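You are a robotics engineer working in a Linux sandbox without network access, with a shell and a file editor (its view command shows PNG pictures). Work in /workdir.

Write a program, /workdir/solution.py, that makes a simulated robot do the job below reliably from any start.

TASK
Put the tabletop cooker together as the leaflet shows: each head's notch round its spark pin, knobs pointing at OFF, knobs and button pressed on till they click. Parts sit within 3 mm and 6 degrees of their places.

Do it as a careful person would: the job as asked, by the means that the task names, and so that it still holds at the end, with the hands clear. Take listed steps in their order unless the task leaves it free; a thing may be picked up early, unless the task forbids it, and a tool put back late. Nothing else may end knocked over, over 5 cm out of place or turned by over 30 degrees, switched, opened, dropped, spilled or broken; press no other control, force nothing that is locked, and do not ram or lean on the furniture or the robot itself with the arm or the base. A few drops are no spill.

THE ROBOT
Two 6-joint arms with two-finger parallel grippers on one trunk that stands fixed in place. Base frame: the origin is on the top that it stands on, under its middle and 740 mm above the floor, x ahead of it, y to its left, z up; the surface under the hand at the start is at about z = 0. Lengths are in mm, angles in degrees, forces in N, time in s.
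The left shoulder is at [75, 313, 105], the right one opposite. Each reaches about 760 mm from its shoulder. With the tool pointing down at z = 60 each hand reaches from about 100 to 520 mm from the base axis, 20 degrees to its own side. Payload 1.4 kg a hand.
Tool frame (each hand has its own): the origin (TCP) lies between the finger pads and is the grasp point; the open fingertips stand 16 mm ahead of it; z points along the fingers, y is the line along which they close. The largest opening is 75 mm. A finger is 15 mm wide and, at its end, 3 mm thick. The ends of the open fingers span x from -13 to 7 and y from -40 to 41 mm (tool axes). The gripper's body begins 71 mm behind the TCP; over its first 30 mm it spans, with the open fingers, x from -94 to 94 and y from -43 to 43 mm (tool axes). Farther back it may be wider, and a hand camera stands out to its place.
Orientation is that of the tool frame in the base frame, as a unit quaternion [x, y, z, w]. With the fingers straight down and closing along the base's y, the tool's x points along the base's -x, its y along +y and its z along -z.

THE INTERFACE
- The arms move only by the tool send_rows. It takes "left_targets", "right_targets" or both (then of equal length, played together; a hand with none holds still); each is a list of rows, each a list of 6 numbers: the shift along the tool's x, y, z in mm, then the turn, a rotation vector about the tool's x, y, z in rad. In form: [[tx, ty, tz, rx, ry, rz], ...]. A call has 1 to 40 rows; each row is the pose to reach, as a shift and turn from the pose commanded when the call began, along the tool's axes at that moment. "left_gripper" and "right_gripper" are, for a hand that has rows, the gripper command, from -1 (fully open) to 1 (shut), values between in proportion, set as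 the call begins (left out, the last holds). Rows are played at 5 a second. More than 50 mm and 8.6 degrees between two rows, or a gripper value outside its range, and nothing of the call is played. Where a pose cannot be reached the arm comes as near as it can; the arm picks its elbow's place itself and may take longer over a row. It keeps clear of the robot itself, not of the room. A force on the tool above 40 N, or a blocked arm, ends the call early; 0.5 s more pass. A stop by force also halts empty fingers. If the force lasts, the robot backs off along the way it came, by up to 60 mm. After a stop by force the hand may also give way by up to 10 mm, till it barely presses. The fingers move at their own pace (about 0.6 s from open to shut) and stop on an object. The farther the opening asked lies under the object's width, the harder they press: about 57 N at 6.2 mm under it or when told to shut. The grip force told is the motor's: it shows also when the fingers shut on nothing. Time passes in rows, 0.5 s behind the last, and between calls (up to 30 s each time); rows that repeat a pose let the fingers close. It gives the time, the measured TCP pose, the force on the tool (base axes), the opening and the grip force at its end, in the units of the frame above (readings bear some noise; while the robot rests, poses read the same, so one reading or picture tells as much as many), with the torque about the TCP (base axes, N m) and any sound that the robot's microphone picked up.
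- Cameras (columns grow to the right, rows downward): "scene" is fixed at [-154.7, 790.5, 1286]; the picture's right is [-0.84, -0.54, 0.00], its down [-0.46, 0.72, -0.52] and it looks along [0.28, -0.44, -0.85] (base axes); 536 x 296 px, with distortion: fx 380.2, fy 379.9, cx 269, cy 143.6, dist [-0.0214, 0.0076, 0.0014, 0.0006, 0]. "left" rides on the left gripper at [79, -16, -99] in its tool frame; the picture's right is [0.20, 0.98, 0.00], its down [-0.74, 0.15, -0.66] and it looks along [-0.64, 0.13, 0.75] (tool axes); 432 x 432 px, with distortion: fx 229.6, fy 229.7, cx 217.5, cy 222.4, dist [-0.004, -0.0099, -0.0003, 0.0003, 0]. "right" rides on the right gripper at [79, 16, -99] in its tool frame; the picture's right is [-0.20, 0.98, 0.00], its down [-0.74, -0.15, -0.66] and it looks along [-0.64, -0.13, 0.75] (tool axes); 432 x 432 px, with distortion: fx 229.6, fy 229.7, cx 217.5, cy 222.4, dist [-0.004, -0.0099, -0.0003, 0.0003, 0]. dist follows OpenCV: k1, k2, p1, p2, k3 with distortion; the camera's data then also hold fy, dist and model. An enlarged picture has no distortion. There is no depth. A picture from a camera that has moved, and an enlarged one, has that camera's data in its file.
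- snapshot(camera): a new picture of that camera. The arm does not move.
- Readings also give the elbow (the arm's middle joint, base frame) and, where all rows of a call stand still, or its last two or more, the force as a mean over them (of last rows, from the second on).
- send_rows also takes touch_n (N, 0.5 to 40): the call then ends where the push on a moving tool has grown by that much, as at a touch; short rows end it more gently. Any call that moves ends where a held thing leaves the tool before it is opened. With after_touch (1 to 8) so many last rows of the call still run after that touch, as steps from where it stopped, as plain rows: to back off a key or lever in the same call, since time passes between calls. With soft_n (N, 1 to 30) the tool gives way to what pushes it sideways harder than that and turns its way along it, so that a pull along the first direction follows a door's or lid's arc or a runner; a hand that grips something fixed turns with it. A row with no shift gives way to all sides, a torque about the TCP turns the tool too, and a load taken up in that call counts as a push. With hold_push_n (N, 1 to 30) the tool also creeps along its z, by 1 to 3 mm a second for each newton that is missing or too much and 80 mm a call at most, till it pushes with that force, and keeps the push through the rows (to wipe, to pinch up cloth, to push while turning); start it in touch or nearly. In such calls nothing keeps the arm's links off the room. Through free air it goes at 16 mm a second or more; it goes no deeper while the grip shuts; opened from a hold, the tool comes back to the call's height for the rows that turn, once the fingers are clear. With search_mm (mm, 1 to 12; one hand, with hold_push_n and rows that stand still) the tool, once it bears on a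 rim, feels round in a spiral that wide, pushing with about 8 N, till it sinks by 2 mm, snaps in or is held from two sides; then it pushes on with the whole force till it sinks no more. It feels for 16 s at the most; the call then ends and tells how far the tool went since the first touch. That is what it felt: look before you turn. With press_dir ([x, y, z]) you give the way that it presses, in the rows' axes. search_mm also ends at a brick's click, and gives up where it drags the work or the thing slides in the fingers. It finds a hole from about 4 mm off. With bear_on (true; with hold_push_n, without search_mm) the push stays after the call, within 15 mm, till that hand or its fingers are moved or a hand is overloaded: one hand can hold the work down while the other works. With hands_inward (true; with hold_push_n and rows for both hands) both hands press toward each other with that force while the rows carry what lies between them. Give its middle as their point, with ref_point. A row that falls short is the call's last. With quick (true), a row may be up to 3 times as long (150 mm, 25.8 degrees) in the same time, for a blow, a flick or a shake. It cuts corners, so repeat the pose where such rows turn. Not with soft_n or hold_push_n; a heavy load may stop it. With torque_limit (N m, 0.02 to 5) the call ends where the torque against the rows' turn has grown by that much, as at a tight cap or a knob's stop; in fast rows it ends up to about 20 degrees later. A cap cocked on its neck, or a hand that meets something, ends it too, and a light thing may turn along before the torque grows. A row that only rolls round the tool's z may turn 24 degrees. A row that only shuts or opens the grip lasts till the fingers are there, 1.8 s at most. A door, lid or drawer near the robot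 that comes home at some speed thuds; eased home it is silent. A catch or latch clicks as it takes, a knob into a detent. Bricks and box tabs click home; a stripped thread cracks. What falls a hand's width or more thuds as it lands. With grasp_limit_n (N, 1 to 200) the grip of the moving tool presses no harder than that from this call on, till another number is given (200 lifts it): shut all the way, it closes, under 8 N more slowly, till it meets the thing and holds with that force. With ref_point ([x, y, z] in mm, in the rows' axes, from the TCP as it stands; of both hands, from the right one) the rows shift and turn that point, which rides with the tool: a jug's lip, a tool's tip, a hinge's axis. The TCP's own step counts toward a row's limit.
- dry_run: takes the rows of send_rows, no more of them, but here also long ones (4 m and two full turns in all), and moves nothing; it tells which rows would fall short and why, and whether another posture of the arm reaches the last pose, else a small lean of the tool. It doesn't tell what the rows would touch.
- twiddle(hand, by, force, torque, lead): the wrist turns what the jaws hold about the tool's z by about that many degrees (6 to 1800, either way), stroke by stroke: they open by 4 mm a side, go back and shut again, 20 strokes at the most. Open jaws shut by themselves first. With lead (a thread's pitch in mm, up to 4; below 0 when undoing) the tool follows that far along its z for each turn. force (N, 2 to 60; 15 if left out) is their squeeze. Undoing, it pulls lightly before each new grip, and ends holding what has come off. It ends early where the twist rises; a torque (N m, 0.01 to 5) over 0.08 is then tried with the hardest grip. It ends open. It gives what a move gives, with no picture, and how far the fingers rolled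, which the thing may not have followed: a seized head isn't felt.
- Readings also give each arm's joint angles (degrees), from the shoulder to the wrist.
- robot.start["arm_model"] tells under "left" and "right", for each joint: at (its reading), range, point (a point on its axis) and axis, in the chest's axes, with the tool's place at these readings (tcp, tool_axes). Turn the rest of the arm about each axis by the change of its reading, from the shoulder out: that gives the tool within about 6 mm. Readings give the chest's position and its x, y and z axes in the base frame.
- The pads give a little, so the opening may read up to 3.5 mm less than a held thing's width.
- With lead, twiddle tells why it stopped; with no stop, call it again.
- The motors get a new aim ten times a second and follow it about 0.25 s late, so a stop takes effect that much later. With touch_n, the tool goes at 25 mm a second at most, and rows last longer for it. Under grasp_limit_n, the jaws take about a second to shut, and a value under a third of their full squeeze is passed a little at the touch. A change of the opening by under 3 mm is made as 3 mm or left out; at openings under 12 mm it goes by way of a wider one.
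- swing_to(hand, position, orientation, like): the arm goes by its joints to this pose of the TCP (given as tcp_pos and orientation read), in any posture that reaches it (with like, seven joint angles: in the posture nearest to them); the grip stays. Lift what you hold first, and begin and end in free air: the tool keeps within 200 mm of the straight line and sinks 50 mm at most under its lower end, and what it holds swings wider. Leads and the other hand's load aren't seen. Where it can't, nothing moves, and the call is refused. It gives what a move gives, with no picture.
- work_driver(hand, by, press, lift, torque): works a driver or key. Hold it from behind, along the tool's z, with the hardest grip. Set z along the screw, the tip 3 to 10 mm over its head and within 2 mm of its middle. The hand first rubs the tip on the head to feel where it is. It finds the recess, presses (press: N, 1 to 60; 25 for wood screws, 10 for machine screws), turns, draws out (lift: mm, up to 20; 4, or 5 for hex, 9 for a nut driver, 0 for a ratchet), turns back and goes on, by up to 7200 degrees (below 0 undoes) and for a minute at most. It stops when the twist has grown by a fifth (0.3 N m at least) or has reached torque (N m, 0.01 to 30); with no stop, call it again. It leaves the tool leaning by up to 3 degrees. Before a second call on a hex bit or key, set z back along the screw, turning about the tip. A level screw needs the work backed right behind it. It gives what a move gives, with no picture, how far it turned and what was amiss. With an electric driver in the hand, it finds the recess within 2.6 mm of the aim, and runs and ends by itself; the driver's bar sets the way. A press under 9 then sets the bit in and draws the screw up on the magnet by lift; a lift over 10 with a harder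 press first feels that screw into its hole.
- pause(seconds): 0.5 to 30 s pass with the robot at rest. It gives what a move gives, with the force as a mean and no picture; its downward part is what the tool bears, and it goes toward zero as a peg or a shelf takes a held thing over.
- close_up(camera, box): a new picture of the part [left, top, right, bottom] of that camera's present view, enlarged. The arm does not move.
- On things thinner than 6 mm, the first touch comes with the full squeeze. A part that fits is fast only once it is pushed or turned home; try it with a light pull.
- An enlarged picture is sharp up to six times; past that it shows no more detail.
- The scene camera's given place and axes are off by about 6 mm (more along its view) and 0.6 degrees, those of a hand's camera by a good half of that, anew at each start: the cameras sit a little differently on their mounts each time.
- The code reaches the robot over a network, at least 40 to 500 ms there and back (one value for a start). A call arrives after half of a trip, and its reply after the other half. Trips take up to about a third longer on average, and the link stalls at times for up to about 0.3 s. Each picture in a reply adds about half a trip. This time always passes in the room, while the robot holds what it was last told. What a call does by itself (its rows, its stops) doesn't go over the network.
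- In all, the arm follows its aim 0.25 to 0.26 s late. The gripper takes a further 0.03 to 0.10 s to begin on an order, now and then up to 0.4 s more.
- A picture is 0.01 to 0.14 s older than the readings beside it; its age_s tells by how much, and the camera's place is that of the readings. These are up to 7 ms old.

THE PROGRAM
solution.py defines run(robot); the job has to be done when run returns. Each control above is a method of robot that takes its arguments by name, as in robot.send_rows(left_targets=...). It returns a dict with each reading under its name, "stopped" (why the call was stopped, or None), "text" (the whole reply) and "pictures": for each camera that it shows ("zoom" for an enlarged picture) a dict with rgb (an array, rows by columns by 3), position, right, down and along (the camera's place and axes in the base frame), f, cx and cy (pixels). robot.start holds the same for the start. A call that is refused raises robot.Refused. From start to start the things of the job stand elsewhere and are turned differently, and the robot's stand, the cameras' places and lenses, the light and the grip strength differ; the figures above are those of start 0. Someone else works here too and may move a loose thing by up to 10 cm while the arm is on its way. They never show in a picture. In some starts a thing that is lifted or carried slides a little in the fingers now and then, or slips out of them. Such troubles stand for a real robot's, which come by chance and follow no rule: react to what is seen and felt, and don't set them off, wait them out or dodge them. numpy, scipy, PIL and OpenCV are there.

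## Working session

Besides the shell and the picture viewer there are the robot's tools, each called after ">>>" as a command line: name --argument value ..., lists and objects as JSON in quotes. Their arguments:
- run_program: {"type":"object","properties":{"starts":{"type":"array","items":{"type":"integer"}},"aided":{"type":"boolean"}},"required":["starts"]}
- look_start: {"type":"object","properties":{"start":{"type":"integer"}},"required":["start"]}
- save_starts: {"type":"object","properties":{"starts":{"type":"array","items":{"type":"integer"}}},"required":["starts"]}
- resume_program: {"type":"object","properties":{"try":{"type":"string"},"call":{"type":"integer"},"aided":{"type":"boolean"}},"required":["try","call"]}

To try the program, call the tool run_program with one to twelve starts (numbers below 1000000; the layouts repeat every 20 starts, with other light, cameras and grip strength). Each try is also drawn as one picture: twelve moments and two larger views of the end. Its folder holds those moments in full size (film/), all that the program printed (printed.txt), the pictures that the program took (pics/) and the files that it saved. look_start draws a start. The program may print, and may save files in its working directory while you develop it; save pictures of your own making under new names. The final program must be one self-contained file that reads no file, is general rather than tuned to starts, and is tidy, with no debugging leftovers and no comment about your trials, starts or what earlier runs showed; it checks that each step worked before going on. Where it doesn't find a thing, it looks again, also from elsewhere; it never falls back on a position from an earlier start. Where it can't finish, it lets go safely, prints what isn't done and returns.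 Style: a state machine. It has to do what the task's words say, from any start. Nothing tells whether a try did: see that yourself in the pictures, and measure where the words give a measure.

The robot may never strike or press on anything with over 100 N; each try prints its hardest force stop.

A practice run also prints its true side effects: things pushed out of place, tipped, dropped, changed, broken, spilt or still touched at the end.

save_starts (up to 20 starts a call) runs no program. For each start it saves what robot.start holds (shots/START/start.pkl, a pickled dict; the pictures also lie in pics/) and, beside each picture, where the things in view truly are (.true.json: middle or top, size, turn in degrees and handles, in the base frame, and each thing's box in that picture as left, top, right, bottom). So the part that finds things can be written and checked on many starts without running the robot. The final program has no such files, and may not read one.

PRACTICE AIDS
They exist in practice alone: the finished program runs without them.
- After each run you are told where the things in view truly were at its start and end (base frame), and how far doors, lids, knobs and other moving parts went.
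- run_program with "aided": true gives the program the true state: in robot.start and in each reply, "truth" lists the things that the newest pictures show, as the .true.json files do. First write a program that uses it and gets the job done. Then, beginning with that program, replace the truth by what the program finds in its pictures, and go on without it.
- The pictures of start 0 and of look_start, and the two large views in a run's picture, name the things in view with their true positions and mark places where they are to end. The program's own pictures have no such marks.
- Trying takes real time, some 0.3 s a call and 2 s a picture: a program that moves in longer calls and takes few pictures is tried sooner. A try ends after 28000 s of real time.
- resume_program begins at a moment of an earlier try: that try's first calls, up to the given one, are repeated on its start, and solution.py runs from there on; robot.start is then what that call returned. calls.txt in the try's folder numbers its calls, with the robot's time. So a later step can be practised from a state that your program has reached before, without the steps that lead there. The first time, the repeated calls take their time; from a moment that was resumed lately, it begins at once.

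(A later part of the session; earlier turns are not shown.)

```bash
cd /workdir; cat src/d_vision.py src/e_plan.py src/f_arm.py
```

```text
# ---------------------------------------------------------------- fitting models to pictures


class View:
    """A picture, the pose of its camera, and the pixels that the camera's own hand covers."""

    def __init__(self, picture, camera, own=()):
        self.picture, self.rgb, self.camera = picture, picture["rgb"], camera
        self.focal = np.array([picture["f"], picture.get("fy", picture["f"])])
        self.centre = np.array([picture["cx"], picture["cy"]]) - 0.5
        self.dist, self.shrunken = picture.get("dist"), {}
        self.size = np.array(self.rgb.shape[1::-1])
        self.tone = cv2.GaussianBlur(self.rgb.astype(np.float32), (0, 0), 0.7)
        self.grain = max(0.5, float(np.median(norm(self.tone[2:] - self.tone[:-2], axis=2))) / 4)
        covered = np.zeros(self.rgb.shape[:2], np.uint8)
        for corners in own:
            outline = cv2.convexHull(self.project(corners).round().astype(np.int32))
            cv2.fillConvexPoly(covered, outline, 1)
        rim = 2 * int(2 + self.focal[0] / 200) + 1
        self.covered = cv2.dilate(covered, np.ones((rim, rim), np.uint8)) > 0

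    def project(self, points):
        p = (np.asarray(points, float) - self.camera[:3, 3]) @ self.camera[:3, :3]
        xy = p[..., :2] / np.maximum(p[..., 2:], 1.0)
        if self.dist is not None:
            k1, k2, p1, p2 = self.dist[:4]
            x, y = xy[..., 0], xy[..., 1]
            r2 = np.minimum(x * x + y * y, 2.5)
            xy = xy * (1 + k1 * r2 + k2 * r2 * r2)[..., None] + np.stack(
                [2 * p1 * x * y + p2 * (r2 + 2 * x * x), p1 * (r2 + 2 * y * y) + 2 * p2 * x * y], -1)
        return xy * self.focal + self.centre

    def shows(self, uv):
        inside = ((uv > 3) & (uv < self.size - 4)).all(-1)
        at = np.clip(uv, 0, self.size - 1).astype(int)
        return inside & ~self.covered[at[..., 1], at[..., 0]]

    def colours(self, uv):
        uv = np.clip(uv, -1, self.size).astype(np.float32)
        return cv2.remap(self.tone, uv[..., 0], uv[..., 1], cv2.INTER_CUBIC,
                         borderMode=cv2.BORDER_REPLICATE).reshape(uv.shape[:-1] + (3,))

    def slopes(self, shrink):
        """The gradients along columns and rows of each colour of the shrunken picture."""
        if shrink not in self.shrunken:
            small = cv2.resize(self.tone, None, fx=1 / shrink, fy=1 / shrink, interpolation=cv2.INTER_AREA)
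            small = np.log(cv2.GaussianBlur(small, (0, 0), 0.9) + 15)
            free = cv2.resize(np.uint8(~self.covered), small.shape[1::-1], interpolation=cv2.INTER_NEAREST)
            free = cv2.erode(free, np.ones((3, 3), np.uint8))
            self.shrunken[shrink] = np.array([cv2.Sobel(small, -1, *order).transpose(2, 0, 1) * free / 8
                                              for order in ((1, 0), (0, 1))])
        return self.shrunken[shrink]

    def scale(self, point):
        """Pixels to the mm at a point."""
        return self.focal[0] / max((point - self.camera[:3, 3]) @ self.camera[:3, 2], 20.0)


class Outline:
    """The edge points of a model that a view should show. Of dark solids, only the silhouette."""

    def __init__(self, view, solids, where, others=()):
        eye = apply(inv(where), view.camera[:3, 3])
        edges = [solid.edges(eye) for solid in solids]
        points, tangents = (np.vstack(part) for part in zip(*edges))
        dark = np.concatenate([np.full(len(e[0]), s.dark) for e, s in zip(edges, solids)])
        keep = view.shows(view.project(apply(where, points)))
        points, tangents, dark = points[keep], tangents[keep], dark[keep]

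        reach = norm(points - eye, axis=1)
        side = unit(np.cross(points - eye, tangents))
        rays = [unit(points - eye + side * s) for s in (0.04, -0.04)]
        black = [first_hit([s for s in solids if s.dark], eye, r) for r in rays]
        light = [first_hit([s for s in solids if not s.dark], eye, r) for r in rays]
        keep = np.minimum(black, light).max(0) > reach - 0.4
        keep &= ~dark | (np.isinf(black[0]) != np.isinf(black[1]))
        side[np.isinf(black[1])] *= -1
        for (blockers, at), aside in itertools.product(others, (-1.5, 1.5)):
            to = inv(at) @ where
            origin = apply(to, eye)
            rays = unit(apply(to, points + side * aside) - origin)
            black = first_hit([s for s in blockers if s.dark], origin, rays)
            light = first_hit([s for s in blockers if not s.dark], origin, rays)
            keep &= (np.minimum(black, light) > reach - 3) & (~dark | np.isinf(black))

        self.view, self.points, self.dark = view, points[keep], dark[keep]
        self.uv = view.project(apply(where, self.points))
        along = unit(view.project(apply(where, self.points + 0.1 * tangents[keep])) - self.uv)
        outward = view.project(apply(where, self.points + 0.1 * side[keep])) - self.uv
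        self.normals = np.c_[along[:, 1], -along[:, 0]]
        self.normals *= np.sign((outward * self.normals).sum(1))[:, None]

    def crossings(self, reach, most=6):
        """For each point, where edges cross its normal within the reach, and how clear they are."""
        steps = np.arange(-int(reach + 3), int(reach + 3) + 0.1, 0.5)
        line = self.uv[:, None] + self.normals[:, None] * steps[:, None]
        along = np.c_[-self.normals[:, 1], self.normals[:, 0]][:, None]
        profile = sum(self.view.colours(line + along * k) for k in (-2.4, -0.8, 0.8, 2.4)) / 4
        slope = profile[:, 2:] - profile[:, :-2]
        slope = np.where(self.dark[:, None], np.maximum(slope.mean(2) + slope.max(2), 0) / 2, norm(slope, axis=2) / 1.73)
        before, peak, after = slope[:, :-2], slope[:, 1:-1], slope[:, 2:]
        place = steps[2:-2] + 0.25 * (before - after) / np.minimum(before - 2 * peak + after, -1e-6)
        peak = np.where((peak > before) & (peak >= after), peak, 0)
        order = np.argsort(-peak, axis=1)[:, :most]
        peak, place = np.take_along_axis(peak, order, 1), np.take_along_axis(place, order, 1)
        faint = np.maximum(3 * self.view.grain, peak[:, :1] * np.where(self.dark, 0.3, 0.06)[:, None])
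        return np.where(peak > 0, place, 0), peak ** 2 / (peak ** 2 + faint ** 2)

    def agreement(self):
        """The share of the outline that lies on edges as it stands."""
        if len(self.uv) < 6:
            return 0.0
        place, clear = self.crossings(4)
        return (clear / (1 + (place / 2) ** 4)).max(1).mean()

    def best_slide(self, reach):
        """The shift in pixels, within the reach, that lays the outline best on edges, and its score."""
        shrink = max(1.0, round(reach / 11) / 2)
        span, stride = int(np.ceil(reach / shrink)), 1 + len(self.uv) // 200
        slopes = np.pad(self.view.slopes(shrink), ((0, 0), (0, 0), (span, span + 2), (span, span + 2)))
        total, cells = 0.0, ((self.uv[::stride] + 0.5) / shrink).astype(int)
        for (u, v), (nx, ny), dark in zip(cells, self.normals[::stride].tolist(), self.dark[::stride]):
            gx, gy = slopes[..., v:v + 2 * span + 1, u:u + 2 * span + 1]
            across, along = gx * nx + gy * ny, abs(gx * ny - gy * nx).sum(0)
            across = across.sum(0) if dark else abs(across).sum(0)
            total = total + across / (abs(across) + 2 * along + (0.3 if dark else 0.09))
        v, u = np.unravel_index(total.argmax(), total.shape)
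        return np.array([u - span, v - span]) * shrink, total.max() / len(cells)


SHARP = (2.0, 1.0, 0.4)
Fit = collections.namedtuple("Fit", "pose support count doubt")


def slide(view, solids, where, reach, others=()):
    """The pose shifted across the view, by at most reach mm, to where it matches best, and its score."""
    outline = Outline(view, solids, where, others)
    if len(outline.uv) < 10:
        return where, 0.0
    scale = view.scale(apply(where, outline.points.mean(0)))
    pixels, score = outline.best_slide(reach * scale)
    return shift(*view.camera[:3, :2] @ pixels / scale) @ where, score


def fit(views, solids, start, leeway, others=(), prior=None, blur=(2.5, 1.0, 0.4)):
    """Refine a model's pose against the edges in the views.

    leeway gives the standard deviations about the prior pose. Each round scatters many guesses by
    its blur (mm), pulls each onto the nearest edges and keeps the best. The result tells the share
    of the outline that lies on edges (support), its number of points and the pose's covariance.
    """
    result = Fit(start, 0.0, 0, np.diag(leeway ** 2))
    prior, stiffness = start if prior is None else prior, np.diag(leeway ** -2.0)
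    scatter = np.random.default_rng(0).normal(size=(40, 6)) * np.linspace(0, 0.7, 40)[:, None]
    for mm in blur:
        where, rows = result.pose, []
        for view in views:
            outline = Outline(view, solids, where, others)
            if len(outline.uv) >= 6:
                scale = view.scale(apply(where, outline.points.mean(0)))
                fine = max(0.55, 0.11 * scale)
                place, clear = outline.crossings(3 * mm * scale)
                moved = [view.project(apply(nudge(where, step), outline.points)) for step in np.eye(6) * 1e-4]
                jacobian = ((moved - outline.uv) * outline.normals).sum(2).T / 1e-4
                rows.append((jacobian / fine, place / fine, clear, np.full(len(place), max(1.0, mm * scale / fine))))
        if not rows:
            return result._replace(support=0.0, count=0)
        jacobian, place, clear, coarse = (np.concatenate(part) for part in zip(*rows))
        place, clear, back = place.T.astype(np.float32), clear.T.astype(np.float32), between(where, prior)
        products = (jacobian[:, :, None] * jacobian[:, None]).reshape(-1, 36)
        reach = np.linalg.inv((coarse ** -2 @ products).reshape(6, 6) / len(coarse) + stiffness / 2)
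        steps = scatter @ np.linalg.cholesky((reach + reach.T) / 2).T
        for share in (0.6, 0.45, 0.3, 0.2, 0.12, 0.0, 0.0):
            width = np.maximum(1.2, share * coarse).astype(np.float32)
            miss = (place[:, None] - (steps @ jacobian.T).astype(np.float32)) / width
            weight = clear[:, None] / (1 + miss * miss) ** 2 / width ** 2
            hessian = (weight.sum(0) @ products).reshape(-1, 6, 6) + stiffness
            pull = (weight * place[:, None]).sum(0) @ jacobian + stiffness @ back
            steps = np.linalg.solve(hessian, pull[..., None])[..., 0]
        hits = (clear[:, None] / (1 + (miss / 1.2) ** 4)).max(0).sum(1)
        best = np.argmax(hits - (((steps - back) / leeway) ** 2).sum(1))
        result = Fit(nudge(where, steps[best]), hits[best] / len(coarse), len(coarse), np.linalg.inv(hessian[best]))
    return result


def fits_near(views, solids, guesses, reach, leeway, others=(), blur=(3.0, 2.0, 1.0, 0.4), prior=None):
    """Fits that begin within reach mm of the likeliest of the guesses, the best first."""
    starts = sorted((slide(views[0], solids, guess, reach, others) for guess in guesses), key=lambda s: -s[1])
    starts = sorted(starts[:140], key=lambda s: -s[1] - sum(slide(view, solids, s[0], 14, others)[1] for view in views[1:]))
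    fits = [fit(views, solids, start, leeway, others, prior, blur) for start, _ in starts[:max(8, len(starts) // 4)]]
    return sorted(fits, key=lambda found: -found.support * found.count / (found.count + 10))


# ---------------------------------------------------------------- the table seen from above

CELL, CORNER, CELLS = 2.0, np.array([-40.0, -600.0]), (400, 700)
GRID = np.dstack([np.moveaxis(np.indices(CELLS), 0, 2) * CELL + CORNER, np.zeros(CELLS)])


def cell_of(points):
    index = np.clip(((np.asarray(points)[..., :2] - CORNER) / CELL).round().astype(int), 0, np.array(CELLS) - 1)
    return index[..., 0], index[..., 1]


def patch(radius):
    """The x and y of the cells in a square round the origin."""
    half = int(radius / CELL)
    return np.mgrid[-half:half + 1, -half:half + 1] * CELL


def disc(radius, hole=-1.0):
    distance = np.hypot(*patch(radius))
    return ((distance <= radius) & (distance > hole)).astype(np.uint8)


def mean_over(image, mask):
    return cv2.filter2D(image.astype(np.float32), -1, (mask / mask.sum()).astype(np.float32))


def from_above(view, height):
    """The picture laid on the grid at a height, and the cells that it shows."""
    points = GRID + UP * height
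    rays, uv = unit(points - view.camera[:3, 3]), view.project(points)
    shown = view.shows(uv) & (rays @ view.camera[:3, 2] > 0.55) & (rays[..., 2] < -0.42)
    return np.maximum(view.colours(uv), 0) + 6, shown


def peaks(score, apart, least, most):
    """The best cells of a map of scores, at least so many mm apart."""
    score, found = score.astype(np.float32), []
    while len(found) < most and score.max() > least:
        found.append(np.unravel_index(score.argmax(), score.shape))
        cv2.circle(score, (int(found[-1][1]), int(found[-1][0])), int(apart / CELL), least - 1, -1)
    return found


def cooker_guesses(view):
    """Poses at which dark spots on a light ground make the pattern of the cooker's sockets."""
    colours, shown = from_above(view, TOP + 3)
    light = np.log(colours.mean(2))
    spots = np.clip(cv2.erode(light, disc(19, 16)) - mean_over(light, disc(7)), 0, 0.7)
    spots = cv2.GaussianBlur(cv2.dilate(np.where(shown, spots, 0).astype(np.float32), disc(6)), (0, 0), 1.0)
    yaws = np.arange(-30, 31, 2)
    scores = np.array([sum(np.roll(spots, -(socket / CELL).round().astype(int), (0, 1))
                           for socket in SOCKETS @ turn("z", yaw)[:2, :2].T) for yaw in yaws])
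    return [shift(*GRID[cell] + UP * TOP) @ turn("z", yaws[scores.argmax(0)[cell]])
            for cell in peaks(scores.max(0), 30, 2.85, 3)]


def heights_of(bodies, ground):
    """The ground's heights with the bodies, each given as (solids, pose), standing on it."""
    heights = ground.astype(np.float32)
    for solids, where in bodies:
        points = apply(where, skin(solids))
        (top, left), (bottom, right) = cell_of(points.min(0) - CELL), cell_of(points.max(0) + CELL)
        window = np.s_[top:bottom + 1, left:right + 1]
        eye = points.mean(0) + UP * 2e4
        rays = unit(GRID[window].reshape(-1, 3) - eye)
        depth = first_hit(solids, apply(inv(where), eye), rays @ where[:3, :3])
        heights[window] = np.maximum(heights[window], (eye[2] + depth * rays[:, 2]).reshape(heights[window].shape))
    return heights


class Terrain:
    """What stands on the table, as a map of heights."""

    def __init__(self, bodies, ground):
        self.heights = heights_of(bodies, ground)
        self.widened = functools.lru_cache(maxsize=None)(lambda margin: cv2.dilate(self.heights, disc(margin)))

    def room(self, tools, shape, margin):
        """For each tool pose, how far the shape stays above all that is within the margin sideways."""
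        tools = np.asarray(tools)
        points = shape @ tools[..., :3, :3].swapaxes(-1, -2) + tools[..., None, :3, 3]
        return (points[..., 2] - self.widened(margin)[cell_of(points)]).min(-1)


# ---------------------------------------------------------------- the arms


class Setback(Exception):
    """A step did not work out."""


class Arm:
    """Kinematics. The joints, in degrees, are yaw, shoulder, elbow, wrist, sway and roll."""

    def __init__(self, model, chest):
        used = [0, 1, 3, 4, 5, 6]
        points, axes = np.array(model["point"])[used], unit(np.array(model["axis"])[used])
        crossing = points[4] + axes[4] * ((points[5] - points[4]) @ axes[4])
        links = np.diff([*points[1:4], crossing], axis=0)
        self.base = np.r_[points[0, :2], points[1, 2]] + chest
        self.offset, self.lengths = norm(points[1, :2] - points[0, :2]), norm(links, axis=1)
        self.tip = np.array(model["tool_axes"]) @ (model["tcp"] - crossing)
        crank = np.degrees(np.arccos(unit(links[0]) @ unit(links[1]))) - model["at"][3]
        self.limits = np.array(model["range"])[used] + np.array([0, 0, crank, -crank, -90, 0])[:, None]
        self.limits[0], self.limits[1:3, 0] = (-110, 110), (-42, 12)

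    def tool_at(self, joints):
        m = pose(at=self.base) @ turn("z", joints[0]) @ shift(x=self.offset)
        for angle, length in zip(joints[1:4], self.lengths):
            m = m @ turn("y", angle) @ shift(z=length)
        return m @ turn("x", joints[4]) @ turn("z", joints[5]) @ pose(at=self.tip)

    def joints_for(self, tools):
        """Out of reach the elbow comes out under its limit, and the other joints suit an elbow at that limit."""
        rot = tools[..., :3, :3]
        x, y, z = np.moveaxis(tools[..., :3, 3] - rot @ self.tip - self.base, -1, 0)
        yaw = np.arctan2(y, x)
        cos, sin = np.cos(yaw)[..., None], np.sin(yaw)[..., None]
        ahead, aside = cos * rot[..., 0, :] + sin * rot[..., 1, :], cos * rot[..., 1, :] - sin * rot[..., 0, :]
        dip = np.arctan2(ahead[..., 2], rot[..., 2, 2]) % (2 * np.pi)
        upper, fore, last = self.lengths
        out, up = np.hypot(x, y) - self.offset - last * np.sin(dip), z - last * np.cos(dip)
        elbow = np.arccos(np.clip((out ** 2 + up ** 2 - upper ** 2 - fore ** 2) / (2 * upper * fore), -1, 1))
        bent = np.maximum(elbow, np.radians(self.limits[2, 0] + 0.7))
        shoulder = np.arctan2(out, up) - np.arctan2(fore * np.sin(bent), upper + fore * np.cos(bent))
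        sway, roll = -np.arcsin(np.clip(aside[..., 2], -1, 1)), np.arctan2(aside[..., 0], aside[..., 1])
        return np.degrees(np.stack([yaw, shoulder, elbow, dip - shoulder - bent, sway, roll], -1))

    def slack(self, joints):
        """About how many degrees the joints keep from their limits, and the hand from the arm's own foot."""
        angles = np.radians(joints.reshape(-1, 6))
        dips = angles[:, 1:4].cumsum(1)
        wrist = np.c_[self.offset + np.sin(dips) @ self.lengths, np.zeros(len(dips)), np.cos(dips) @ self.lengths]
        rot = Rotation.from_euler("YXZ", np.c_[dips[:, 2], angles[:, 4:]]).as_matrix()
        x, y, z = (wrist[..., None] + rot @ (self.tip + HAND_CORNERS).T).transpose(1, 0, 2)
        gap = norm([x, y, np.maximum(0, z - 85)], axis=0).min(1).reshape(joints.shape[:-1]) - 89
        return np.minimum(gap, np.minimum(joints - self.limits[:, 0], self.limits[:, 1] - joints).min(-1))

    def rows(self, start, track):
        """A track of joint angles as the robot takes it: shifts and turns from the tool's pose at the start."""
        origin = inv(self.tool_at(start))
        return [between(np.eye(4), origin @ self.tool_at(joints)).tolist() for joints in track]

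    def bearing(self, point):
        return np.degrees(np.arctan2(point[1] - self.base[1], point[0] - self.base[0]))


def pointing(yaw, lean):
    """The tool pointing down with its camera looking toward yaw, the fingers leaning that way."""
    return turn("z", yaw) @ turn("y", 180 - lean)


class Hand:
    """An arm with its gripper and camera. bias, drift and mount correct what the motors read."""

    def __init__(self, robot, side):
        self.robot, self.side = robot, side
        self.arm = Arm(robot.start["arm_model"][side], robot.start["chest position"])
        self.outward = np.sign(self.arm.base[1])
        self.bias, self.drift = np.zeros(6), np.eye(4)
        self.clicked, self.short, self.failures = False, False, []
        self.read(robot.start)
        self.sent, self.lead = self.joints, np.zeros(6)
        self.lens = robot.start["pictures"][side]
        self.told_mount = self.mount = inv(self.tool) @ camera_of(self.lens)

    @property
    def tool(self):
        return self.tool_at(self.joints)

    def tool_at(self, joints):
        return self.drift @ self.arm.tool_at(joints + self.bias)

    def joints_for(self, tools):
        return self.arm.joints_for(inv(self.drift) @ np.asarray(tools)) - self.bias

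    def correct(self, bias, offset):
        """Take on the joints' biases, and the offset that the tool has in the middle of its reach."""
        middle = np.array([0.0, 25, 60, 95, 0, 0])
        moved = between(self.arm.tool_at(middle), self.arm.tool_at(middle + bias))[:3]
        self.bias, self.drift = bias, pose(at=offset - moved)

    def slack(self, tools):
        return self.arm.slack(self.joints_for(tools)) - 2.0

    def clears_itself(self, tool):
        """Whether the folded arm can stand at the pose, and a little nearer to its foot, without meeting the robot."""
        joints = self.joints_for(shift(*3 * unit(self.arm.base[:2] - tool[:2, 3])) @ tool)
        if joints[2] < 118:
            return True
        reply = self.robot.dry_run(**{f"{self.side}_targets": self.arm.rows(self.sent, [joints])})
        return "no clear posture" not in reply["text"]

    def failure(self, tool, reason):
        """A setback that is laid to the arm's posture, so that the next plan tries another."""
        self.failures.append(self.joints_for(tool))
        return Setback(reason)

    def read(self, reply):
        rot = Rotation.from_quat(reply[f"{self.side}_orientation"]).as_matrix()
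        self.joints = self.arm.joints_for(pose(rot, reply[f"{self.side}_tcp_pos"]))
        self.width, self.force = reply[f"{self.side}_gripper_width"], np.array(reply[f"{self.side}_contact_force"])
        self.clicked |= any(sound in str(reply.get("heard")) for sound in ("snap", "click"))
        return reply

    def play(self, tools, pace=35.0, gain=1.0, width=None, **options):
        """Move through the tool poses, by at most pace mm a row. Returns the last reply.

        The soft joints rest beside what they are sent, so they are sent ahead by a lead.
        gain tells how far that lead is renewed from the gap that they show now, unless that
        gap is so wide that the hand must be leaning on something.
        """
        gap = self.sent - self.joints
        self.lead = self.lead + gain * (gap * (abs(gap) < [2, 3, 5, 6, 4, 4]).all() - self.lead)
        track = [self.sent]
        for goal in np.clip(self.joints_for(tools) + self.lead, *(self.arm.limits + [0.7, -0.7]).T):
            way = [self.arm.tool_at(joints) for joints in np.linspace(track[-1], goal, 5)]
            steps = norm(np.reshape([between(a, b) for a, b in zip(way, way[1:])], (-1, 2, 3)), axis=2)
            count = 1 + int(len(steps) * (steps / [pace, np.radians(7.5)]).max())
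            track.extend(np.linspace(track[-1], goal, count + 1)[1:])
        for first in range(1, len(track), 40):
            options[f"{self.side}_targets"] = self.arm.rows(track[first - 1], track[first:first + 40])
            if width is not None:
                options[f"{self.side}_gripper"] = float(np.clip(1 - 2 * width / OPEN, -1, 1))
            reply = self.read(self.robot.send_rows(**options))
            self.short = "out of reach" in reply["text"]
            if reply["stopped"] or self.short:
                self.sent, self.lead = self.joints, np.zeros(6)
                return reply
        self.sent = track[-1]
        return reply

    def move(self, tools, pace=35.0, gain=1.0, **options):
        """A move that nothing should stop."""
        stopped = self.play(tools, pace, gain, **options)["stopped"]
        if stopped:
            raise Setback(f"the {self.side} arm stopped: {stopped}")

    def reach(self, tool, within=1.0, tries=3, pace=12.0):
        """Move to a pose, and add what the soft joints leave undone."""
        for _ in range(tries):
            self.move([tool], pace, 0.7)
            if norm(between(self.tool, tool) / spread(within, within)) < 1:
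                break

    def settle(self, tool):
        """Come down to a pose with every joint going the same way each time, to take up their play."""
        self.move([self.tool_at(self.joints_for(tool) + [0.7, -0.8, -1.0, 3, 2, 2]), shift(z=4) @ tool,
                   shift(z=1.5) @ tool, tool], 8, 0.5)

    def grip(self, width):
        self.play([self.tool_at(self.sent - self.lead)], gain=0, width=width)

    def relax(self):
        """Stop pushing on whatever the hand has met."""
        self.play([self.tool], gain=0)

    def look(self, point=None, radius=0.0):
        """A new picture: the whole view, or enlarged to the radius round a point."""
        if point is None:
            picture = self.robot.snapshot(camera=self.side)["pictures"][self.side]
        else:
            whole = View(self.lens, self.tool @ self.mount)
            ball = whole.project(point + radius * unit(np.array(list(itertools.product((-1, 0, 1), repeat=3)))))
            low, high = np.clip([ball.min(0), ball.max(0)], 0, whole.size)
            half = int(max((high - low).max(), whole.size[0] / 6) / 2)
            u, v = np.clip((low + high) / 2, half, whole.size - half).astype(int).tolist()
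            reply = self.robot.close_up(camera=self.side, box=[u - half, v - half, u + half, v + half])
            picture = reply["pictures"]["zoom"]
        self.joints = self.arm.joints_for(camera_of(picture) @ inv(self.told_mount))
        return self.view_of(picture)

    def view_of(self, picture):
        """The picture as the present calibration places it."""
        tool = self.tool_at(self.arm.joints_for(camera_of(picture) @ inv(self.told_mount)))
        own = [finger.corners for finger in fingers(round(self.width))] + [SLIDE_RAIL]
        return View(picture, tool @ self.mount, [apply(tool, corners) for corners in own])


def camera_of(picture):
    axes = np.c_[picture["right"], picture["down"], picture["along"]]
    return pose(Rotation.from_matrix(axes).as_matrix(), picture["position"])
```

```bash
cd /workdir; cat src/g_routes.py src/h_calib.py src/i_find.py
```

```text
# ---------------------------------------------------------------- getting about

# Places from which the table is surveyed: bearing, reach, height and lean.
LOOKOUTS = [(-50, 170, 160, 0), (-5, 170, 160, 0), (40, 170, 160, 0), (40, 240, 220, 15), (5, 240, 220, 15),
            (-30, 240, 220, 15), (-58, 240, 220, 15), (-20, 370, 205, 20), (15, 370, 205, 20)]


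@functools.lru_cache(maxsize=None)
def hand_shape(width):
    return np.vstack([skin(fingers(round(width))), PALM + 5 * UP])


def rise(hand, tool, shape, level):
    """Poses from the tool's upward till the shape is above the level or the arm can go no higher."""
    track = [tool]
    while apply(track[-1], shape)[:, 2].min() < level and len(track) < 50:
        ahead, aside, _ = turn("z", hand.arm.bearing(track[-1][:3, 3]))[:3, :3].T
        options = [nudge(track[-1], np.r_[5 * UP - back * ahead, -np.radians(lean) * aside])
                   for lean, back in ((0, 0), (0.5, 0), (1, 0), (1.5, 0), (2, 0), (1, 6), (0, 14), (-1, -4))]
        fine = hand.slack(options) >= min(0.0, hand.slack(track[-1]) - 0.01)
        if not fine.any():
            break
        track.append(options[fine.argmax()])
    return track[:3:2] + track[5:-1:4] + track[-1:] if len(track) > 1 else track


def route(hand, goal, terrain, shape, wish):
    """Poses that take the hand up, across, and down to the goal.

    It crosses with the wished gap under the shape, or else with the widest that it can keep.
    Where the straight way is barred, it draws in toward the arm's foot.
    """
    detours = [[lookout(hand, hand.arm.bearing(end[:3, 3]) * hand.outward, *place) for end in (hand.tool, goal)]
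               for place in ((300, 190, 15), (230, 190, 8), (170, 160, 0))]
    levels = range(20 if norm(between(hand.tool, goal)[:2]) < 40 else 68, 200, 8)
    for (margin, gap), via in itertools.product(((14, 12), (7, 12), (2, 3)), [[]] + detours):
        best = None
        for level in levels:
            up, down = rise(hand, hand.tool, shape, level), rise(hand, goal, shape, level)
            stops = hand.joints_for([up[-1], *via, down[-1]])
            across = [hand.tool_at(joints) for ends in zip(stops, stops[1:]) for joints in np.linspace(*ends, 30)]
            room = terrain.room(across, shape, margin).min()
            if room > gap:
                best, gap = up[1:] + via + down[::-1], room + 2
            if room > wish:
                break
        if best:
            return best
    raise Setback(f"no clear way for the {hand.side} hand")


def vantage(hand, terrain, point, radius, swing=0.0, lean=0.0):
    """A tool pose with a free view of the point, as near to the wished swing and lean as can be."""
    choices = np.array(list(itertools.product(range(-60, 61, 15), range(-10, 36, 5), (1, 1.2, 1.5, 1.9), (-0.45, -0.25))))
    tools = []
    for aside, ahead, far, row in choices:
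        tool = pointing(hand.arm.bearing(point) + aside, ahead)
        sight = unit(np.array([0, row, 1])) * far * max(200.0, 3.1 * radius)
        tools.append(shift(*point - apply(tool @ hand.mount, sight)) @ tool)
    cost = abs(choices - [swing, lean, 1, -0.45]) @ [1 / 15, 1 / 8, 4, 8]
    cost += np.maximum(0, 35 - hand.joints_for(tools)[:, 2]) / 6
    cost[(hand.slack(tools) < 0) | (terrain.room(tools, hand_shape(OPEN), 14) < 15)] = np.inf
    return tools[cost.argmin()] if np.isfinite(cost.min()) else None


def lookout(hand, bearing, reach, height, lean):
    """A tool pose given from the arm's foot; the bearing counts toward the arm's own side."""
    return shift(*hand.arm.base[:2]) @ turn("z", bearing * hand.outward) @ shift(reach, 0, height) @ pointing(0, lean)


# ---------------------------------------------------------------- calibration


def calibrate_mount(hand, pictures):
    """Find the camera's place on the hand from the outline of the open fingers."""
    views = [View(picture, hand.told_mount) for picture in pictures]
    sight = unit(hand.told_mount[:3, 3] - [0, 0, 10])
    found = fits_near(views, fingers(round(hand.width, 1), 2.0), [shift(*sight * depth) for depth in (-6, 0, 6)],
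                      12, spread(6, 0.3))[0]
    dbg('mount', hand.side, ps(between(np.eye(4), found.pose)), found.support, found.count)  #DBG
    hand.mount = inv(found.pose) @ hand.told_mount
    return found.support


def calibrate_joints(hands, sightings, cooker):
    """Set the joints' biases so that all sightings agree on one level cooker, and return its pose.

    A sighting is (hand, joint readings, the cooker's pose in the camera's frame, its covariance).
    """
    weights = [np.linalg.cholesky(np.linalg.inv(4 * doubt + np.diag(spread(0.8, 0.2) ** 2))).T for *_, doubt in sightings]

    def adopt(x):
        for hand, errors in zip(hands, x[4:].reshape(-1, 9)):
            hand.correct(errors[:6], errors[6:])
        return nudge(cooker, np.r_[x[:3], 0, 0, np.radians(x[3])])

    def misses(x):
        place = adopt(x)
        seen = [hand.tool_at(joints) @ hand.mount @ where for hand, joints, where, _ in sightings]
        return np.concatenate([weight @ between(place, where) for weight, where in zip(weights, seen)]
                              + [x[2:3] * 3, (x[4:].reshape(-1, 9) / [0.6, 0.8, 0.6, 3, 3, 3, 3, 3.5, 2.5]).ravel()])

    rough = least_squares(misses, np.zeros(4 + 9 * len(hands)), loss="soft_l1").x
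    best = least_squares(misses, rough, loss="cauchy", f_scale=3.0).x
    dbg('joints', best[4:], pp(adopt(best)), 'miss', norm(misses(best)[:6 * len(sightings)].reshape(-1, 6), axis=1).max())  #DBG
    return adopt(best)


# ---------------------------------------------------------------- finding things on the table


def cells_under(where, half_x, half_y):
    return (abs(apply(inv(where), GRID)[..., :2]) < [half_x, half_y]).all(2)


class Overview:
    """Several views blended into one picture of the table and the cooker's top from above."""

    def __init__(self, views, cooker):
        self.cooker, self.on_cooker = cooker, cells_under(cooker, 120, 160)
        self.level = np.where(self.on_cooker, TOP + 9, BOARD + 8)
        total, weights = 1e-9, 1e-9
        for view in views:
            colours, shown = from_above(view, self.level[..., None])
            eye = apply(inv(cooker), view.camera[:3, 3])
            rays = apply(inv(cooker), GRID[shown] + np.outer(self.level[shown], UP)) - eye
            shown[shown] = first_hit(CASING, eye, unit(rays)) > norm(rays, axis=1)
            weight = shown * unit(GRID - view.camera[:3, 3])[..., 2] ** 16
            total, weights = total + colours * weight[..., None], weights + weight[..., None]
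        self.shown, self.colours = weights[..., 0] > 1e-7, np.log(total / weights).astype(np.float32)
        self.colours[~self.shown] = np.median(self.colours[self.shown], axis=0)
        red, green, blue = np.moveaxis(self.colours, 2, 0)
        self.light, self.warm = self.colours.max(2), red - blue
        self.red, self.yellow = red - green - np.maximum(green - blue, 0), green - blue - 1.5 * (red - green)
        wood = np.median(self.warm[self.shown & ~self.on_cooker & (GRID[..., 0] < cooker[0, 3] - 150)])
        self.pale = np.where(self.shown & ~self.on_cooker, self.warm < wood - 0.42, 0.3)

    def pale_sheet(self, depth, width, yaw):
        """How well a pale rectangle fits round each cell, given as the middle of its near edge."""
        x, y = np.tensordot(turn("z", -yaw)[:2, :2], patch(np.hypot(depth, width / 2) + 20), 1)
        beyond = np.maximum(abs(x - depth / 2) - depth / 2, abs(y) - width / 2)
        return self.contrast(self.pale, abs(beyond + 8) < 8, abs(beyond - 8) < 8)

    def leaflet(self):
        """The pose of the middle of the leaflet's foot, behind the cooker."""
        score = np.where(cells_under(self.cooker @ shift(230), 115, 150), self.pale_sheet(100, 420, 0), -1)
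        return shift(*GRID[peaks(score, 0, -2, 1)[0]])

    def ground(self):
        """The heights of the bare table and of the drying boards on it."""
        yaws, heights = range(-10, 11, 2), np.zeros(CELLS)
        scores = np.array([self.pale_sheet(320, 250, yaw) for yaw in yaws])
        for cell in peaks(scores.max(0), 300, 0.4, 2):
            heights[cells_under(shift(*GRID[cell]) @ turn("z", yaws[scores.argmax(0)[cell]]) @ shift(163), 161, 126)] = BOARD
        return heights

    def contrast(self, feature, inside, *outsides):
        return mean_over(feature, inside) - np.max([mean_over(feature, mask) for mask in outsides], axis=0)

    def blob(self, feature, inside, clear):
        """How far the feature stands out in the mask from each quarter of a ring round it."""
        (x, y), ring = patch(clear + 6), disc(clear + 6, clear)
        around = np.sort([mean_over(feature, ring * (a > abs(b))) for a, b in ((x, y), (-x, y), (y, x), (-y, x))], 0)
        return mean_over(feature, inside) - around[2:].mean(0)

    def circle(self, radius):
        """How well edges run round each cell at the radius, up to 1."""
        gx, gy = (cv2.Sobel(self.colours, -1, *order) / 8 for order in ((0, 1), (1, 0)))
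        edges = ((gx + 1j * gy) ** 2).sum(2)
        edges /= abs(edges) + 0.003
        (x, y), ring = patch(radius + 2.5), disc(radius + 2.5, radius - 2.5)
        kernel = ring * np.exp(2j * np.arctan2(y, x)) / ring.sum()
        return sum(cv2.filter2D(part(edges).copy(), -1, part(kernel).copy()) for part in (np.real, np.imag))

    def frames(self, yaws):
        scores = []
        for yaw in yaws:
            x, y = np.tensordot(turn("z", -yaw)[:2, :2], patch(100), 1)
            bars = [self.contrast(-self.light, *((abs(a - at) < 4) & (abs(b) < 48) for at in (58, 44, 72)))
                    for a, b in ((x, y), (-x, y), (y, x), (-y, x))]
            scores.append(np.sort(bars, 0)[:2].mean(0))
        return np.array(scores)

    def guesses(self, kind, leaflet):
        """Poses at which a part of this kind may lie, the likeliest first."""
        yaws, brass = np.zeros(CELLS), np.maximum(self.contrast(self.yellow, disc(23, 17), disc(35, 29)), 0)
        if kind is DRIP_RING:
            score = np.minimum(self.circle(53), self.circle(32))
        elif kind is HEAD:
            score = np.minimum(self.circle(28), self.blob(-self.light, disc(9), 16)) - brass
        elif kind is FLAME_RING:
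            score = self.contrast(self.yellow, disc(23, 17), disc(10), disc(35, 29))
        elif kind is LID:
            score = self.circle(26) + self.blob(-self.light, disc(22, 12), 30) / 5 - np.maximum(self.circle(53), 0) / 3 - brass
        elif kind is SUPPORT:
            scores = self.frames(range(0, 90, 6))
            score, yaws = scores.max(0), 6 * scores.argmax(0)
        elif kind is KNOB:
            score = self.blob(-self.light, disc(18, 10), 24) / 2 + self.circle(19) / 4
        else:
            score = self.blob(self.red, disc(9), 20) / 2
        seen = (mean_over(self.shown, disc(30)) > 0.85) & (GRID[..., 0] > 105)
        seen &= cells_under(self.cooker, 330, 570) & ~cells_under(leaflet @ shift(310), 300, 210)
        self.score = score  #DBG
        return [shift(*GRID[cell][:2], self.level[cell] - 9) @ turn("z", yaws[cell])
                for cell in peaks(np.where(seen, score, 0), 36, 0.12, 12)]


def cooker_near(view, guess, reach):
    """The fit of the cooker from a rough guess, in a view whose camera may be some degrees off."""
    guesses = [guess @ turn(axis, angle) for axis in "xyz" for angle in (-4, 4)]
    found = fits_near([view], FITTINGS, guesses, reach, spread(15, 4), blur=(4, 2.5, 1.2, 0.6))[0]
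    return fit([view], FITTINGS, found.pose, spread(15, 4), blur=(2.5, 1.2, 0.6))


def mark_shown(view, kind, where):
    """How clearly a part at this pose shows what tells its kind and which way round it lies, from 0 to 1."""
    def tones(x, y, z):
        return np.maximum(view.colours(view.project(apply(where, np.dstack(np.broadcast_arrays(x, y, z))))).mean(2), 0)

    eye = unit(apply(inv(where), view.camera[:3, 3]))
    if kind is KNOB and eye[2] > 0.3:
        pointer, *sides = np.log(tones([6, 9, 12, 15], np.c_[[0, -2.9, 2.9]], 27) + 10)
        return np.clip(2 * (pointer - np.max(sides, 0)), 0, 1).mean()
    if kind is FLAME_RING:
        wall = 23 * np.exp(1j * (np.arctan2(eye[1], eye[0]) + np.linspace(-0.8, 0.8, 100)))
        ports, skirt = abs(np.diff(tones(wall.real, wall.imag, np.c_[[9.5, 10.5, 3.7, 4.7]]))).reshape(2, -1).mean(1)
        return np.clip(2 * ports / (ports + skirt + 1e-6) - 0.5, 0, 1)
    if kind is LID:
        x, y = np.mgrid[-24:24:0.5, -24:24:0.5]
        slopes = np.hypot(*np.gradient(np.log(cv2.GaussianBlur(tones(x, y, kind.height), (0, 0), 2) + 30), 0.5))
        plain = np.clip(2 - np.percentile(slopes[np.hypot(x, y) < 20], 90) / 0.075, 0, 1)
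        rings = np.outer(np.arange(8, 18.1, 0.5), np.exp(1j * np.radians(range(0, 360, 3))))
        sectors = tones(rings.real, rings.imag, 18.8 * (eye[2] > 0)).reshape(len(rings), 8, -1).mean(2)
        face, rim = abs(sectors[3:] - sectors[:-3]).reshape(2, -1, 8).max(1)
        boss = np.clip(np.median(rim / (face + 0.3)) - 1.2, 0, 1)
        return plain * (1 - boss if eye[2] > 0 else boss)
    if kind is HEAD:
        _, lower_notch, upper_notch = kind.solids
        return Outline(view, [upper_notch if eye[2] > 0 else lower_notch], where).agreement()
    return 1.0


def grounded(kind, rot):
    """The pose of a part that is turned so and touches the level ground, its middle over the origin."""
    return shift(*-apply(rot, kind.middle)[:2], -apply(rot, kind.skin)[:, 2].min()) @ rot


def rests(kind, tilts, heights, pitch):
    """Poses of a part that is tilted in all directions, about pitch degrees apart."""
    for tilt in tilts:
        for way in np.linspace(0, 360, 1 + int(360 * np.sin(np.radians(tilt)) / pitch), endpoint=False):
            spins = {KNOB: range(0, 180, 15) if tilt < 100 else [90], SUPPORT: np.arange(-6, 7, 3) - way}.get(kind, [-way])
            for spin, height in itertools.product(spins, heights):
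                yield shift(z=height) @ grounded(kind, turn("z", way) @ turn("y", tilt) @ turn("z", spin))


def poses_of(views, kind, guess, others, fallen):
    """The ways in which a loose part may lie near the guess. One that has fallen may lie any way up."""
    tilt = np.degrees(np.arcsin(min(BOARD / kind.radius, 0.42)))
    groups = [rests(kind, [0], (-10, -5, 0, 5), 1), rests(kind, [tilt], (-10, -4), tilt * 0.7)]
    if fallen:
        groups += [rests(kind, tilts, (-9, 0, 12), 16) for tilts in ((20, 38, 56), (73, 90), (108, 126, 144), (162, 180))]
    yaws = sorted(range(0, 360, 3), key=lambda yaw: abs(wrap(yaw, 180))) if kind.period == 360 else [0]
    for group in groups:
        for found in fits_near(views, kind.solids, [guess @ rest for rest in group], 25, spread(10, 8), others)[:3]:
            where = max((found.pose @ turn("z", yaw) for yaw in yaws), key=lambda m: mark_shown(views[0], kind, m))
            yield fit(views, kind.solids, where, spread(5, 5), others, blur=(2.0, 1.5, 0.8, 0.4))
```

```bash
cd /workdir; cat src/j_moves.py src/k_bench.py
```

```text
# ---------------------------------------------------------------- choosing how to move a part

GAP, STAND_OFF, DETOUR = 7.0, 32.0, 6.0

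# A way to take a part to a goal: grasp is the tool's pose in the part's frame. Where room is short
# the open hand comes in with a cant to one side, and the part follows as the fingers shut.
Move = collections.namedtuple("Move", "cost hand hold grasp cant goal", defaults=[None] * 5)
NO_MOVE = Move(np.inf)
CANTS = [shift(z=10 - abs(angle) / 7) @ turn("x", angle) @ shift(z=-10) for angle in (0, -5, 5, -10, 10)]


def opening(hold):
    return min(OPEN, hold.width + 2 * GAP)


@functools.lru_cache(maxsize=None)
def grasps(hold):
    """Tool poses in the part's frame, and a cost for each."""
    tools, costs = [], []
    for yaw, lean in itertools.product(hold.yaws, range(-60, 66, 5)):
        depth = hold.point[2] - hold.tips
        past = min(depth, (depth - 5.4 * abs(np.sin(np.radians(lean)))) / np.cos(np.radians(lean)))
        tools.append(turn("z", yaw) @ shift(*hold.point) @ pointing(0, lean) @ shift(z=past - 16))
        costs.append(abs(lean - 2) / 15 + max(0, lean - 20, -10 - lean) / 4 + hold.width / 15)
    return np.array(tools), np.array(costs)


def strain(hand, hold, tools, terrain, lift):
    """How awkward it is to stand at each tool pose and to rise from it; infinite where it can't be done."""
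    slack = np.min([hand.slack(m) for m in (tools, shift(z=lift) @ tools, tools @ shift(z=-STAND_OFF))], axis=0)
    cost, able = np.full(slack.shape, np.inf), slack > 0
    if able.any():
        tight, wide = (terrain.room(tools[able], hand_shape(opening(hold)), margin) for margin in (2, 8))
        joints = hand.joints_for(tools[able])
        _, shoulder, elbow, _, sway, roll = joints.T
        cramp = np.maximum(0, [(35 - elbow) / 10, (-25 - shoulder) / 5, (5 - slack[able]) / 2]).sum(0)
        brush = np.clip(-wide, 0, 3) + np.where(tight > -4, 3 * np.maximum(0, -tight), np.inf)
        again = sum(8 * (norm(joints - failed, axis=1) < 30) for failed in hand.failures)
        cost[able] = (sway / 15) ** 2 + (roll / 70) ** 2 + cramp + brush + again
    return cost


def excess_lean(grasp):
    """By how many degrees a grasp leans more than a hand can while it holds the part level."""
    lean = np.degrees(np.arctan2(-grasp[..., 2, 0], -grasp[..., 2, 2]))
    return lean - np.clip(lean, -22, 35)


def tipped(kind, grasp):
    """The pose in which a part is let go on a level spot."""
    where = pose(rot_of(grasp[:3, 1] * np.radians(excess_lean(grasp))))
    return shift(z=-apply(where, kind.skin)[:, 2].min()) @ where


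def best_move(hands, kind, start, goals, terrain, onward=None):
    """The easiest move from the start to one of the goals: seats, or places of rest with their onward costs."""
    best, goals, resting = NO_MOVE, np.array(goals), onward is not None
    if resting:
        holds, lift, care = kind.holds + kind.spare_holds, 25, 1
    else:
        holds, lift, care, onward = kind.holds, kind.hover + 6, 2, 0
    for hand, hold in itertools.product(hands, holds):
        tools, cost = grasps(hold)
        takes = np.array([strain(hand, hold, start @ tools @ cant, terrain, 20) + tilt_of(cant) / 2
                          for cant in CANTS if tilt_of(cant) * hold.width < 400])
        cost = np.where(resting | (abs(excess_lean(tools)) < 1), cost + takes.min(0), np.inf)
        for i in np.argsort(cost):
            if cost[i] + np.min(onward) >= best.cost:
                break
            tip = tipped(kind, tools[i]) if resting else np.eye(4)
            total = cost[i] + onward + tip[2, 3] / 3 + care * strain(hand, hold, goals @ tip @ tools[i], terrain, lift)
            cant, goal = CANTS[takes[:, i].argmin()], goals[total.argmin()] @ tip
            if total.min() < best.cost and not all(map(hand.clears_itself, (start @ tools[i] @ cant, goal @ tools[i]))):
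                total += 15
            if total.min() < best.cost:
                best = Move(total.min(), hand, hold, tools[i], cant, goal)
    return best


def move_to_seat(hands, kind, start, seat, terrain):
    return best_move(hands, kind, start, [seat @ turn("z", yaw) for yaw in range(0, 360, kind.period or 15)], terrain)


def move_to_rest(hands, kind, start, seat, terrain, spots):
    """The move to one of the free spots from which the part is then most easily seated."""
    @functools.lru_cache(maxsize=None)
    def onward(spot, yaw):
        cost = move_to_seat(hands, kind, spots[spot] @ turn("z", yaw), seat, terrain).cost
        return DETOUR + min(cost, 40 + norm(between(spots[spot], seat)[:2]) / 50)

    choices = list(itertools.product(range(len(spots)), range(0, 360, 30)))
    if not choices:
        return NO_MOVE
    return best_move(hands, kind, start, [spots[spot] @ turn("z", yaw) for spot, yaw in choices], terrain,
                     np.array([onward(spot, yaw % (kind.period or 30)) for spot, yaw in choices]))


def move_aside(move, kind, grasp, terrain, spots):
    """The move that puts a part down on a free spot, as level as its present grasp allows."""
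    goals = []
    for yaw, lean, cant in itertools.product(range(0, 360, 20), range(-20, 41, 5), (-12, 0, 12)):
        where = pose((pointing(yaw, lean) @ turn("x", cant) @ inv(grasp))[:3, :3])
        goals += [spot @ shift(z=-apply(where, kind.skin)[:, 2].min()) @ where for spot in spots]
    goals = np.reshape(goals, (-1, 4, 4))
    cost = strain(move.hand, move.hold, goals @ grasp, terrain, 25) + [tilt_of(goal) / 2 for goal in goals]
    if not np.isfinite(cost).any():
        raise Setback(f"no free spot for the {kind.name}")
    cost += norm(goals[:, :2, 3] - move.hand.tool[:2, 3], axis=1) / 100
    return move._replace(grasp=grasp, goal=goals[cost.argmin()])


def rested(kind, where, ground):
    """The pose of a part that was seen a little too low, raised to the ground."""
    points = apply(where, kind.skin)
    sunk = (cv2.erode(ground, disc(8))[cell_of(points)] - points[:, 2]).max()
    return shift(z=np.clip(sunk, 0, 7)) @ where


def free_spots(terrain, cooker, radius):
    """Level places with room for a part: on the boards, and on the table before the cooker."""
    spots = []
    for level, area in ((BOARD, True), (0.0, cells_under(cooker @ shift(-190), 70, 160) & (GRID[..., 0] > 90))):
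        room = cv2.distanceTransform(np.uint8((terrain.heights == level) & area), cv2.DIST_L2, 5) * CELL
        spots += [shift(*GRID[cell] + UP * level) for cell in peaks(room, 55, radius + 10, 14)]
    return spots


# ---------------------------------------------------------------- what is where


class Part:
    """A loose part, and where it was last seen."""

    def __init__(self, kind, where):
        self.kind, self.pose = kind, where

    @property
    def on_cooker(self):
        return self.pose[2, 3] > TOP - 15

    def distance(self, where):
        return norm(self.pose[:2, 3] - where[:2, 3])


class Bench:
    """The hands and what they know of the table: they travel over it and look at things."""

    def __init__(self, robot):
        self.hands = [Hand(robot, side) for side in ("left", "right")]
        self.cooker, self.leaflet, self.ground = None, None, np.full(CELLS, 60.0)
        self.loose, self.seated = [], {}

    def parts(self):
        return self.loose + [Part(kind, self.cooker @ where) for (kind, _), where in self.seated.items()]

    def fitted(self, cooker):
        """The bodies of the seated parts, with the cooker at this pose."""
        return [(kind.solids, cooker @ where) for (kind, _), where in self.seated.items()]

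    def lacking(self, kind):
        return sum(part.kind is kind for part in self.parts()) < len(kind.seats)

    def exposed(self, kind, index):
        """Whether a seated part is in plain sight, with no other part on it."""
        seat = self.cooker @ kind.seats[index]
        return (COVERED_BY.get(kind), index) not in self.seated and not any(
            part.on_cooker and part.distance(seat) < part.kind.radius + kind.radius for part in self.loose)

    def terrain(self, but=None):
        bodies = [(CASING + FITTINGS, self.cooker), (SHELF, pose(at=self.cooker[:3, 3])), (LEAFLET, self.leaflet)]
        bodies += [(POST, np.eye(4))] + [(ARM_FOOT, shift(*hand.arm.base[:2])) for hand in self.hands]
        return Terrain(bodies + [(part.kind.solids, part.pose) for part in self.parts() if part is not but], self.ground)

    def around(self, where):
        """The bodies that may hide a loose part at this pose."""
        return [(CASING + FITTINGS, self.cooker)] + [(part.kind.solids, part.pose) for part in self.parts()
                                                     if part.distance(where) < 170]

    def travel(self, hand, goal, load=np.zeros((0, 3))):
        """Take a hand to a pose, with the other hand out of its way. load: points on what it holds."""
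        for other in self.hands:
            if other is not hand and other.arm.bearing(other.tool[:3, 3]) * other.outward < 10:
                if (other.tool[1, 3] - goal[1, 3]) * other.outward < 380:
                    self.park(other)
        shape, wish = np.vstack([hand_shape(hand.width), load]), 12 + norm(load, axis=1).max(initial=0) / 7
        hand.move(route(hand, goal, self.terrain(), shape, wish))
        if norm(between(hand.tool, goal)[:3]) > 30:
            hand.relax()
            raise hand.failure(goal, f"the {hand.side} hand is held up on its way")

    def park(self, hand, bearing=20):
        hand.move(route(hand, lookout(hand, bearing, 240, 220, 15), self.terrain(), hand_shape(OPEN), 20), width=OPEN)

    def withdraw(self, hand):
        """Open an empty hand and raise it over all that may lie about."""
        hand.grip(min(OPEN, hand.width + 2 * GAP))
        hand.move(rise(hand, hand.tool, hand_shape(OPEN), 130), 20)
        hand.grip(OPEN)

    def view_from(self, point, radius, swing=0.0, favourite=None):
        """Bring the hand that is best placed to a vantage of the point; None if neither has one."""
        for hand in sorted(self.hands, key=lambda hand: norm(point - hand.arm.base) - 150 * (hand is favourite)):
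            goal = vantage(hand, self.terrain(), point, radius, swing)
            if goal is not None:
                self.travel(hand, goal)
                if hand.width < OPEN - 3:
                    hand.grip(OPEN)
                return hand
        return None

    def follow_cooker(self, views):
        """Take on a new pose of the cooker, if the view that shows it best tells that it has been moved."""
        view = max(views, key=lambda view: unit(self.cooker[:3, 3] - view.camera[:3, 3]) @ view.camera[:3, 2])
        rough = [cooker_near(view, guess, 20).pose for guess in [self.cooker] + cooker_guesses(view)]
        found = max((fit([view], FITTINGS, where, spread(4, 1), self.fitted(where)) for where in rough),
                    key=lambda found: found.support * found.count)
        dbg('follow', ps(between(self.cooker, found.pose)), found.support, found.count)  #DBG
        if found.support > 0.5 and norm(between(self.cooker, found.pose)[:2]) > 12:
            self.cooker = upright(found.pose, TOP)

    def examine(self, kind, guess, swing=0.0):
        """Look closely at a guess. Returns the pose of the part, or None if none of this kind is there."""
        point, others = apply(guess, kind.middle), self.around(guess)
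        hand = self.view_from(point, kind.radius, swing)
        if hand is None:
            return None
        view = hand.look(point, kind.radius + 32)
        rated = [(found.support * (0.5 + 0.5 * mark_shown(view, kind, found.pose)), found.pose)
                 for found in poses_of(view, kind, guess, others) if found.count > 25]
        rated.sort(key=lambda entry: -entry[0])
        dbg('examine', kind.name, pp(guess), [(round(r, 2), pp(m)) for r, m in rated[:2]])  #DBG
        if not rated or rated[0][0] < 0.45:
            return None
        if kind is LID or rated[0][0] < 0.7:
            point = apply(rated[0][1], kind.middle)
            hand = self.view_from(point, kind.radius, 45 * np.sign(self.cooker[1, 3] - point[1])) or hand
            view = hand.look(point, kind.radius + 16)
            rated = [((rating + fits_near([view], kind.solids, [where], 8, spread(4, 1), others)[0].support) / 2, where)
                     for rating, where in rated]
            dbg('   again', [(round(r, 2), pp(m)) for r, m in rated])  #DBG
        rating, where = max(rated, key=lambda entry: entry[0])
        return where if rating > 0.53 else None

    def approach(self, hand, part, stand, least):
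        """Bring the hand to a pose given in the part's frame, and mend the part's pose from there.

        Returns whether at least that share of the part's outline was found.
        """
        self.travel(hand, part.pose @ stand @ shift(z=-10))
        self.loose.remove(part)
        kind, others = part.kind, self.around(part.pose)
        for reach in (10, 30, 10):
            hand.reach(part.pose @ stand, 2.0)
            view = hand.look(apply(part.pose, kind.middle), kind.radius + reach + 5)
            guesses = [shift(z=z) @ part.pose for z in (0, 9, -9)]
            found = fits_near([view], kind.solids, guesses, reach, spread(3, (2, 2, 1)), others, SHARP)[0]
            dbg('pre', ps(between(part.pose, found.pose)), found.support, found.count)  #DBG
            note('pre', n=REC.n, side=hand.side, kind=kind.name, part=tuple(found), guess=part.pose, width=hand.width)  #DBG
            if found.support > least:
                part.pose = found.pose
            if (found.support > least) == (reach == 10):
                break
        return found.support > least

    def sight(self, hand, kind, guesses, cooker, leeway):
        """The fits of a part and of the cooker under it, both seen from where the hand stands.

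        The first guess of the part's pose is the likeliest.
        """
        guess = guesses[0]
        near, wide = hand.look(apply(guess, kind.middle), kind.radius + 13), hand.look()
        base = fits_near([wide, near], FITTINGS, [cooker], 8, spread(4, 0.2), self.fitted(cooker) + [(kind.solids, guess)],
                         SHARP, self.cooker)[0]
        others = self.fitted(base.pose) + [(FITTINGS, base.pose)]
        part = fit([near], kind.solids, guess, leeway, others, blur=SHARP)
        rival = fits_near([near], kind.solids, guesses, 10, leeway, others, SHARP)[0]
        if rival.support > part.support + 0.05:
            dbg('   rival', part.support, rival.support, ps(between(part.pose, rival.pose)))  #DBG
            part = fit([near], kind.solids, rival.pose, leeway, others, blur=SHARP)
        dbg('sight', kind.name, pp(inv(base.pose) @ part.pose), part.support, part.count, '| cooker', ps(between(self.cooker, base.pose)), base.support, base.count)  #DBG
        note('sight', n=REC.n, side=hand.side, kind=kind.name, guess=guess, cooker=cooker, base=tuple(base), part=tuple(part), width=hand.width, tool=hand.tool, seated={(k.name, i): m for (k, i), m in self.seated.items()}, state=STATE[0])  #DBG
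        return part, base

    def inspect(self, kind, index, favourite):
        """The pose, in the cooker's frame, of the part on a seat; None if three looks show none there."""
        seat = self.cooker @ kind.seats[index]
        guesses = [seat @ turn("z", yaw) for yaw in ((0, -7, 7) if kind.period == 360 else (0,))]
        for swing in (0, 30, -30):
            self.seated[kind, index] = kind.seats[index]
            try:
                hand = self.view_from(apply(seat, kind.middle), kind.radius, swing, favourite)
            finally:
                del self.seated[kind, index]
            if hand:
                part, base = self.sight(hand, kind, guesses, self.cooker, spread(4, 3))
                if part.support > 0.45 and base.support > 0.35:
                    return inv(base.pose) @ part.pose
        return None
```

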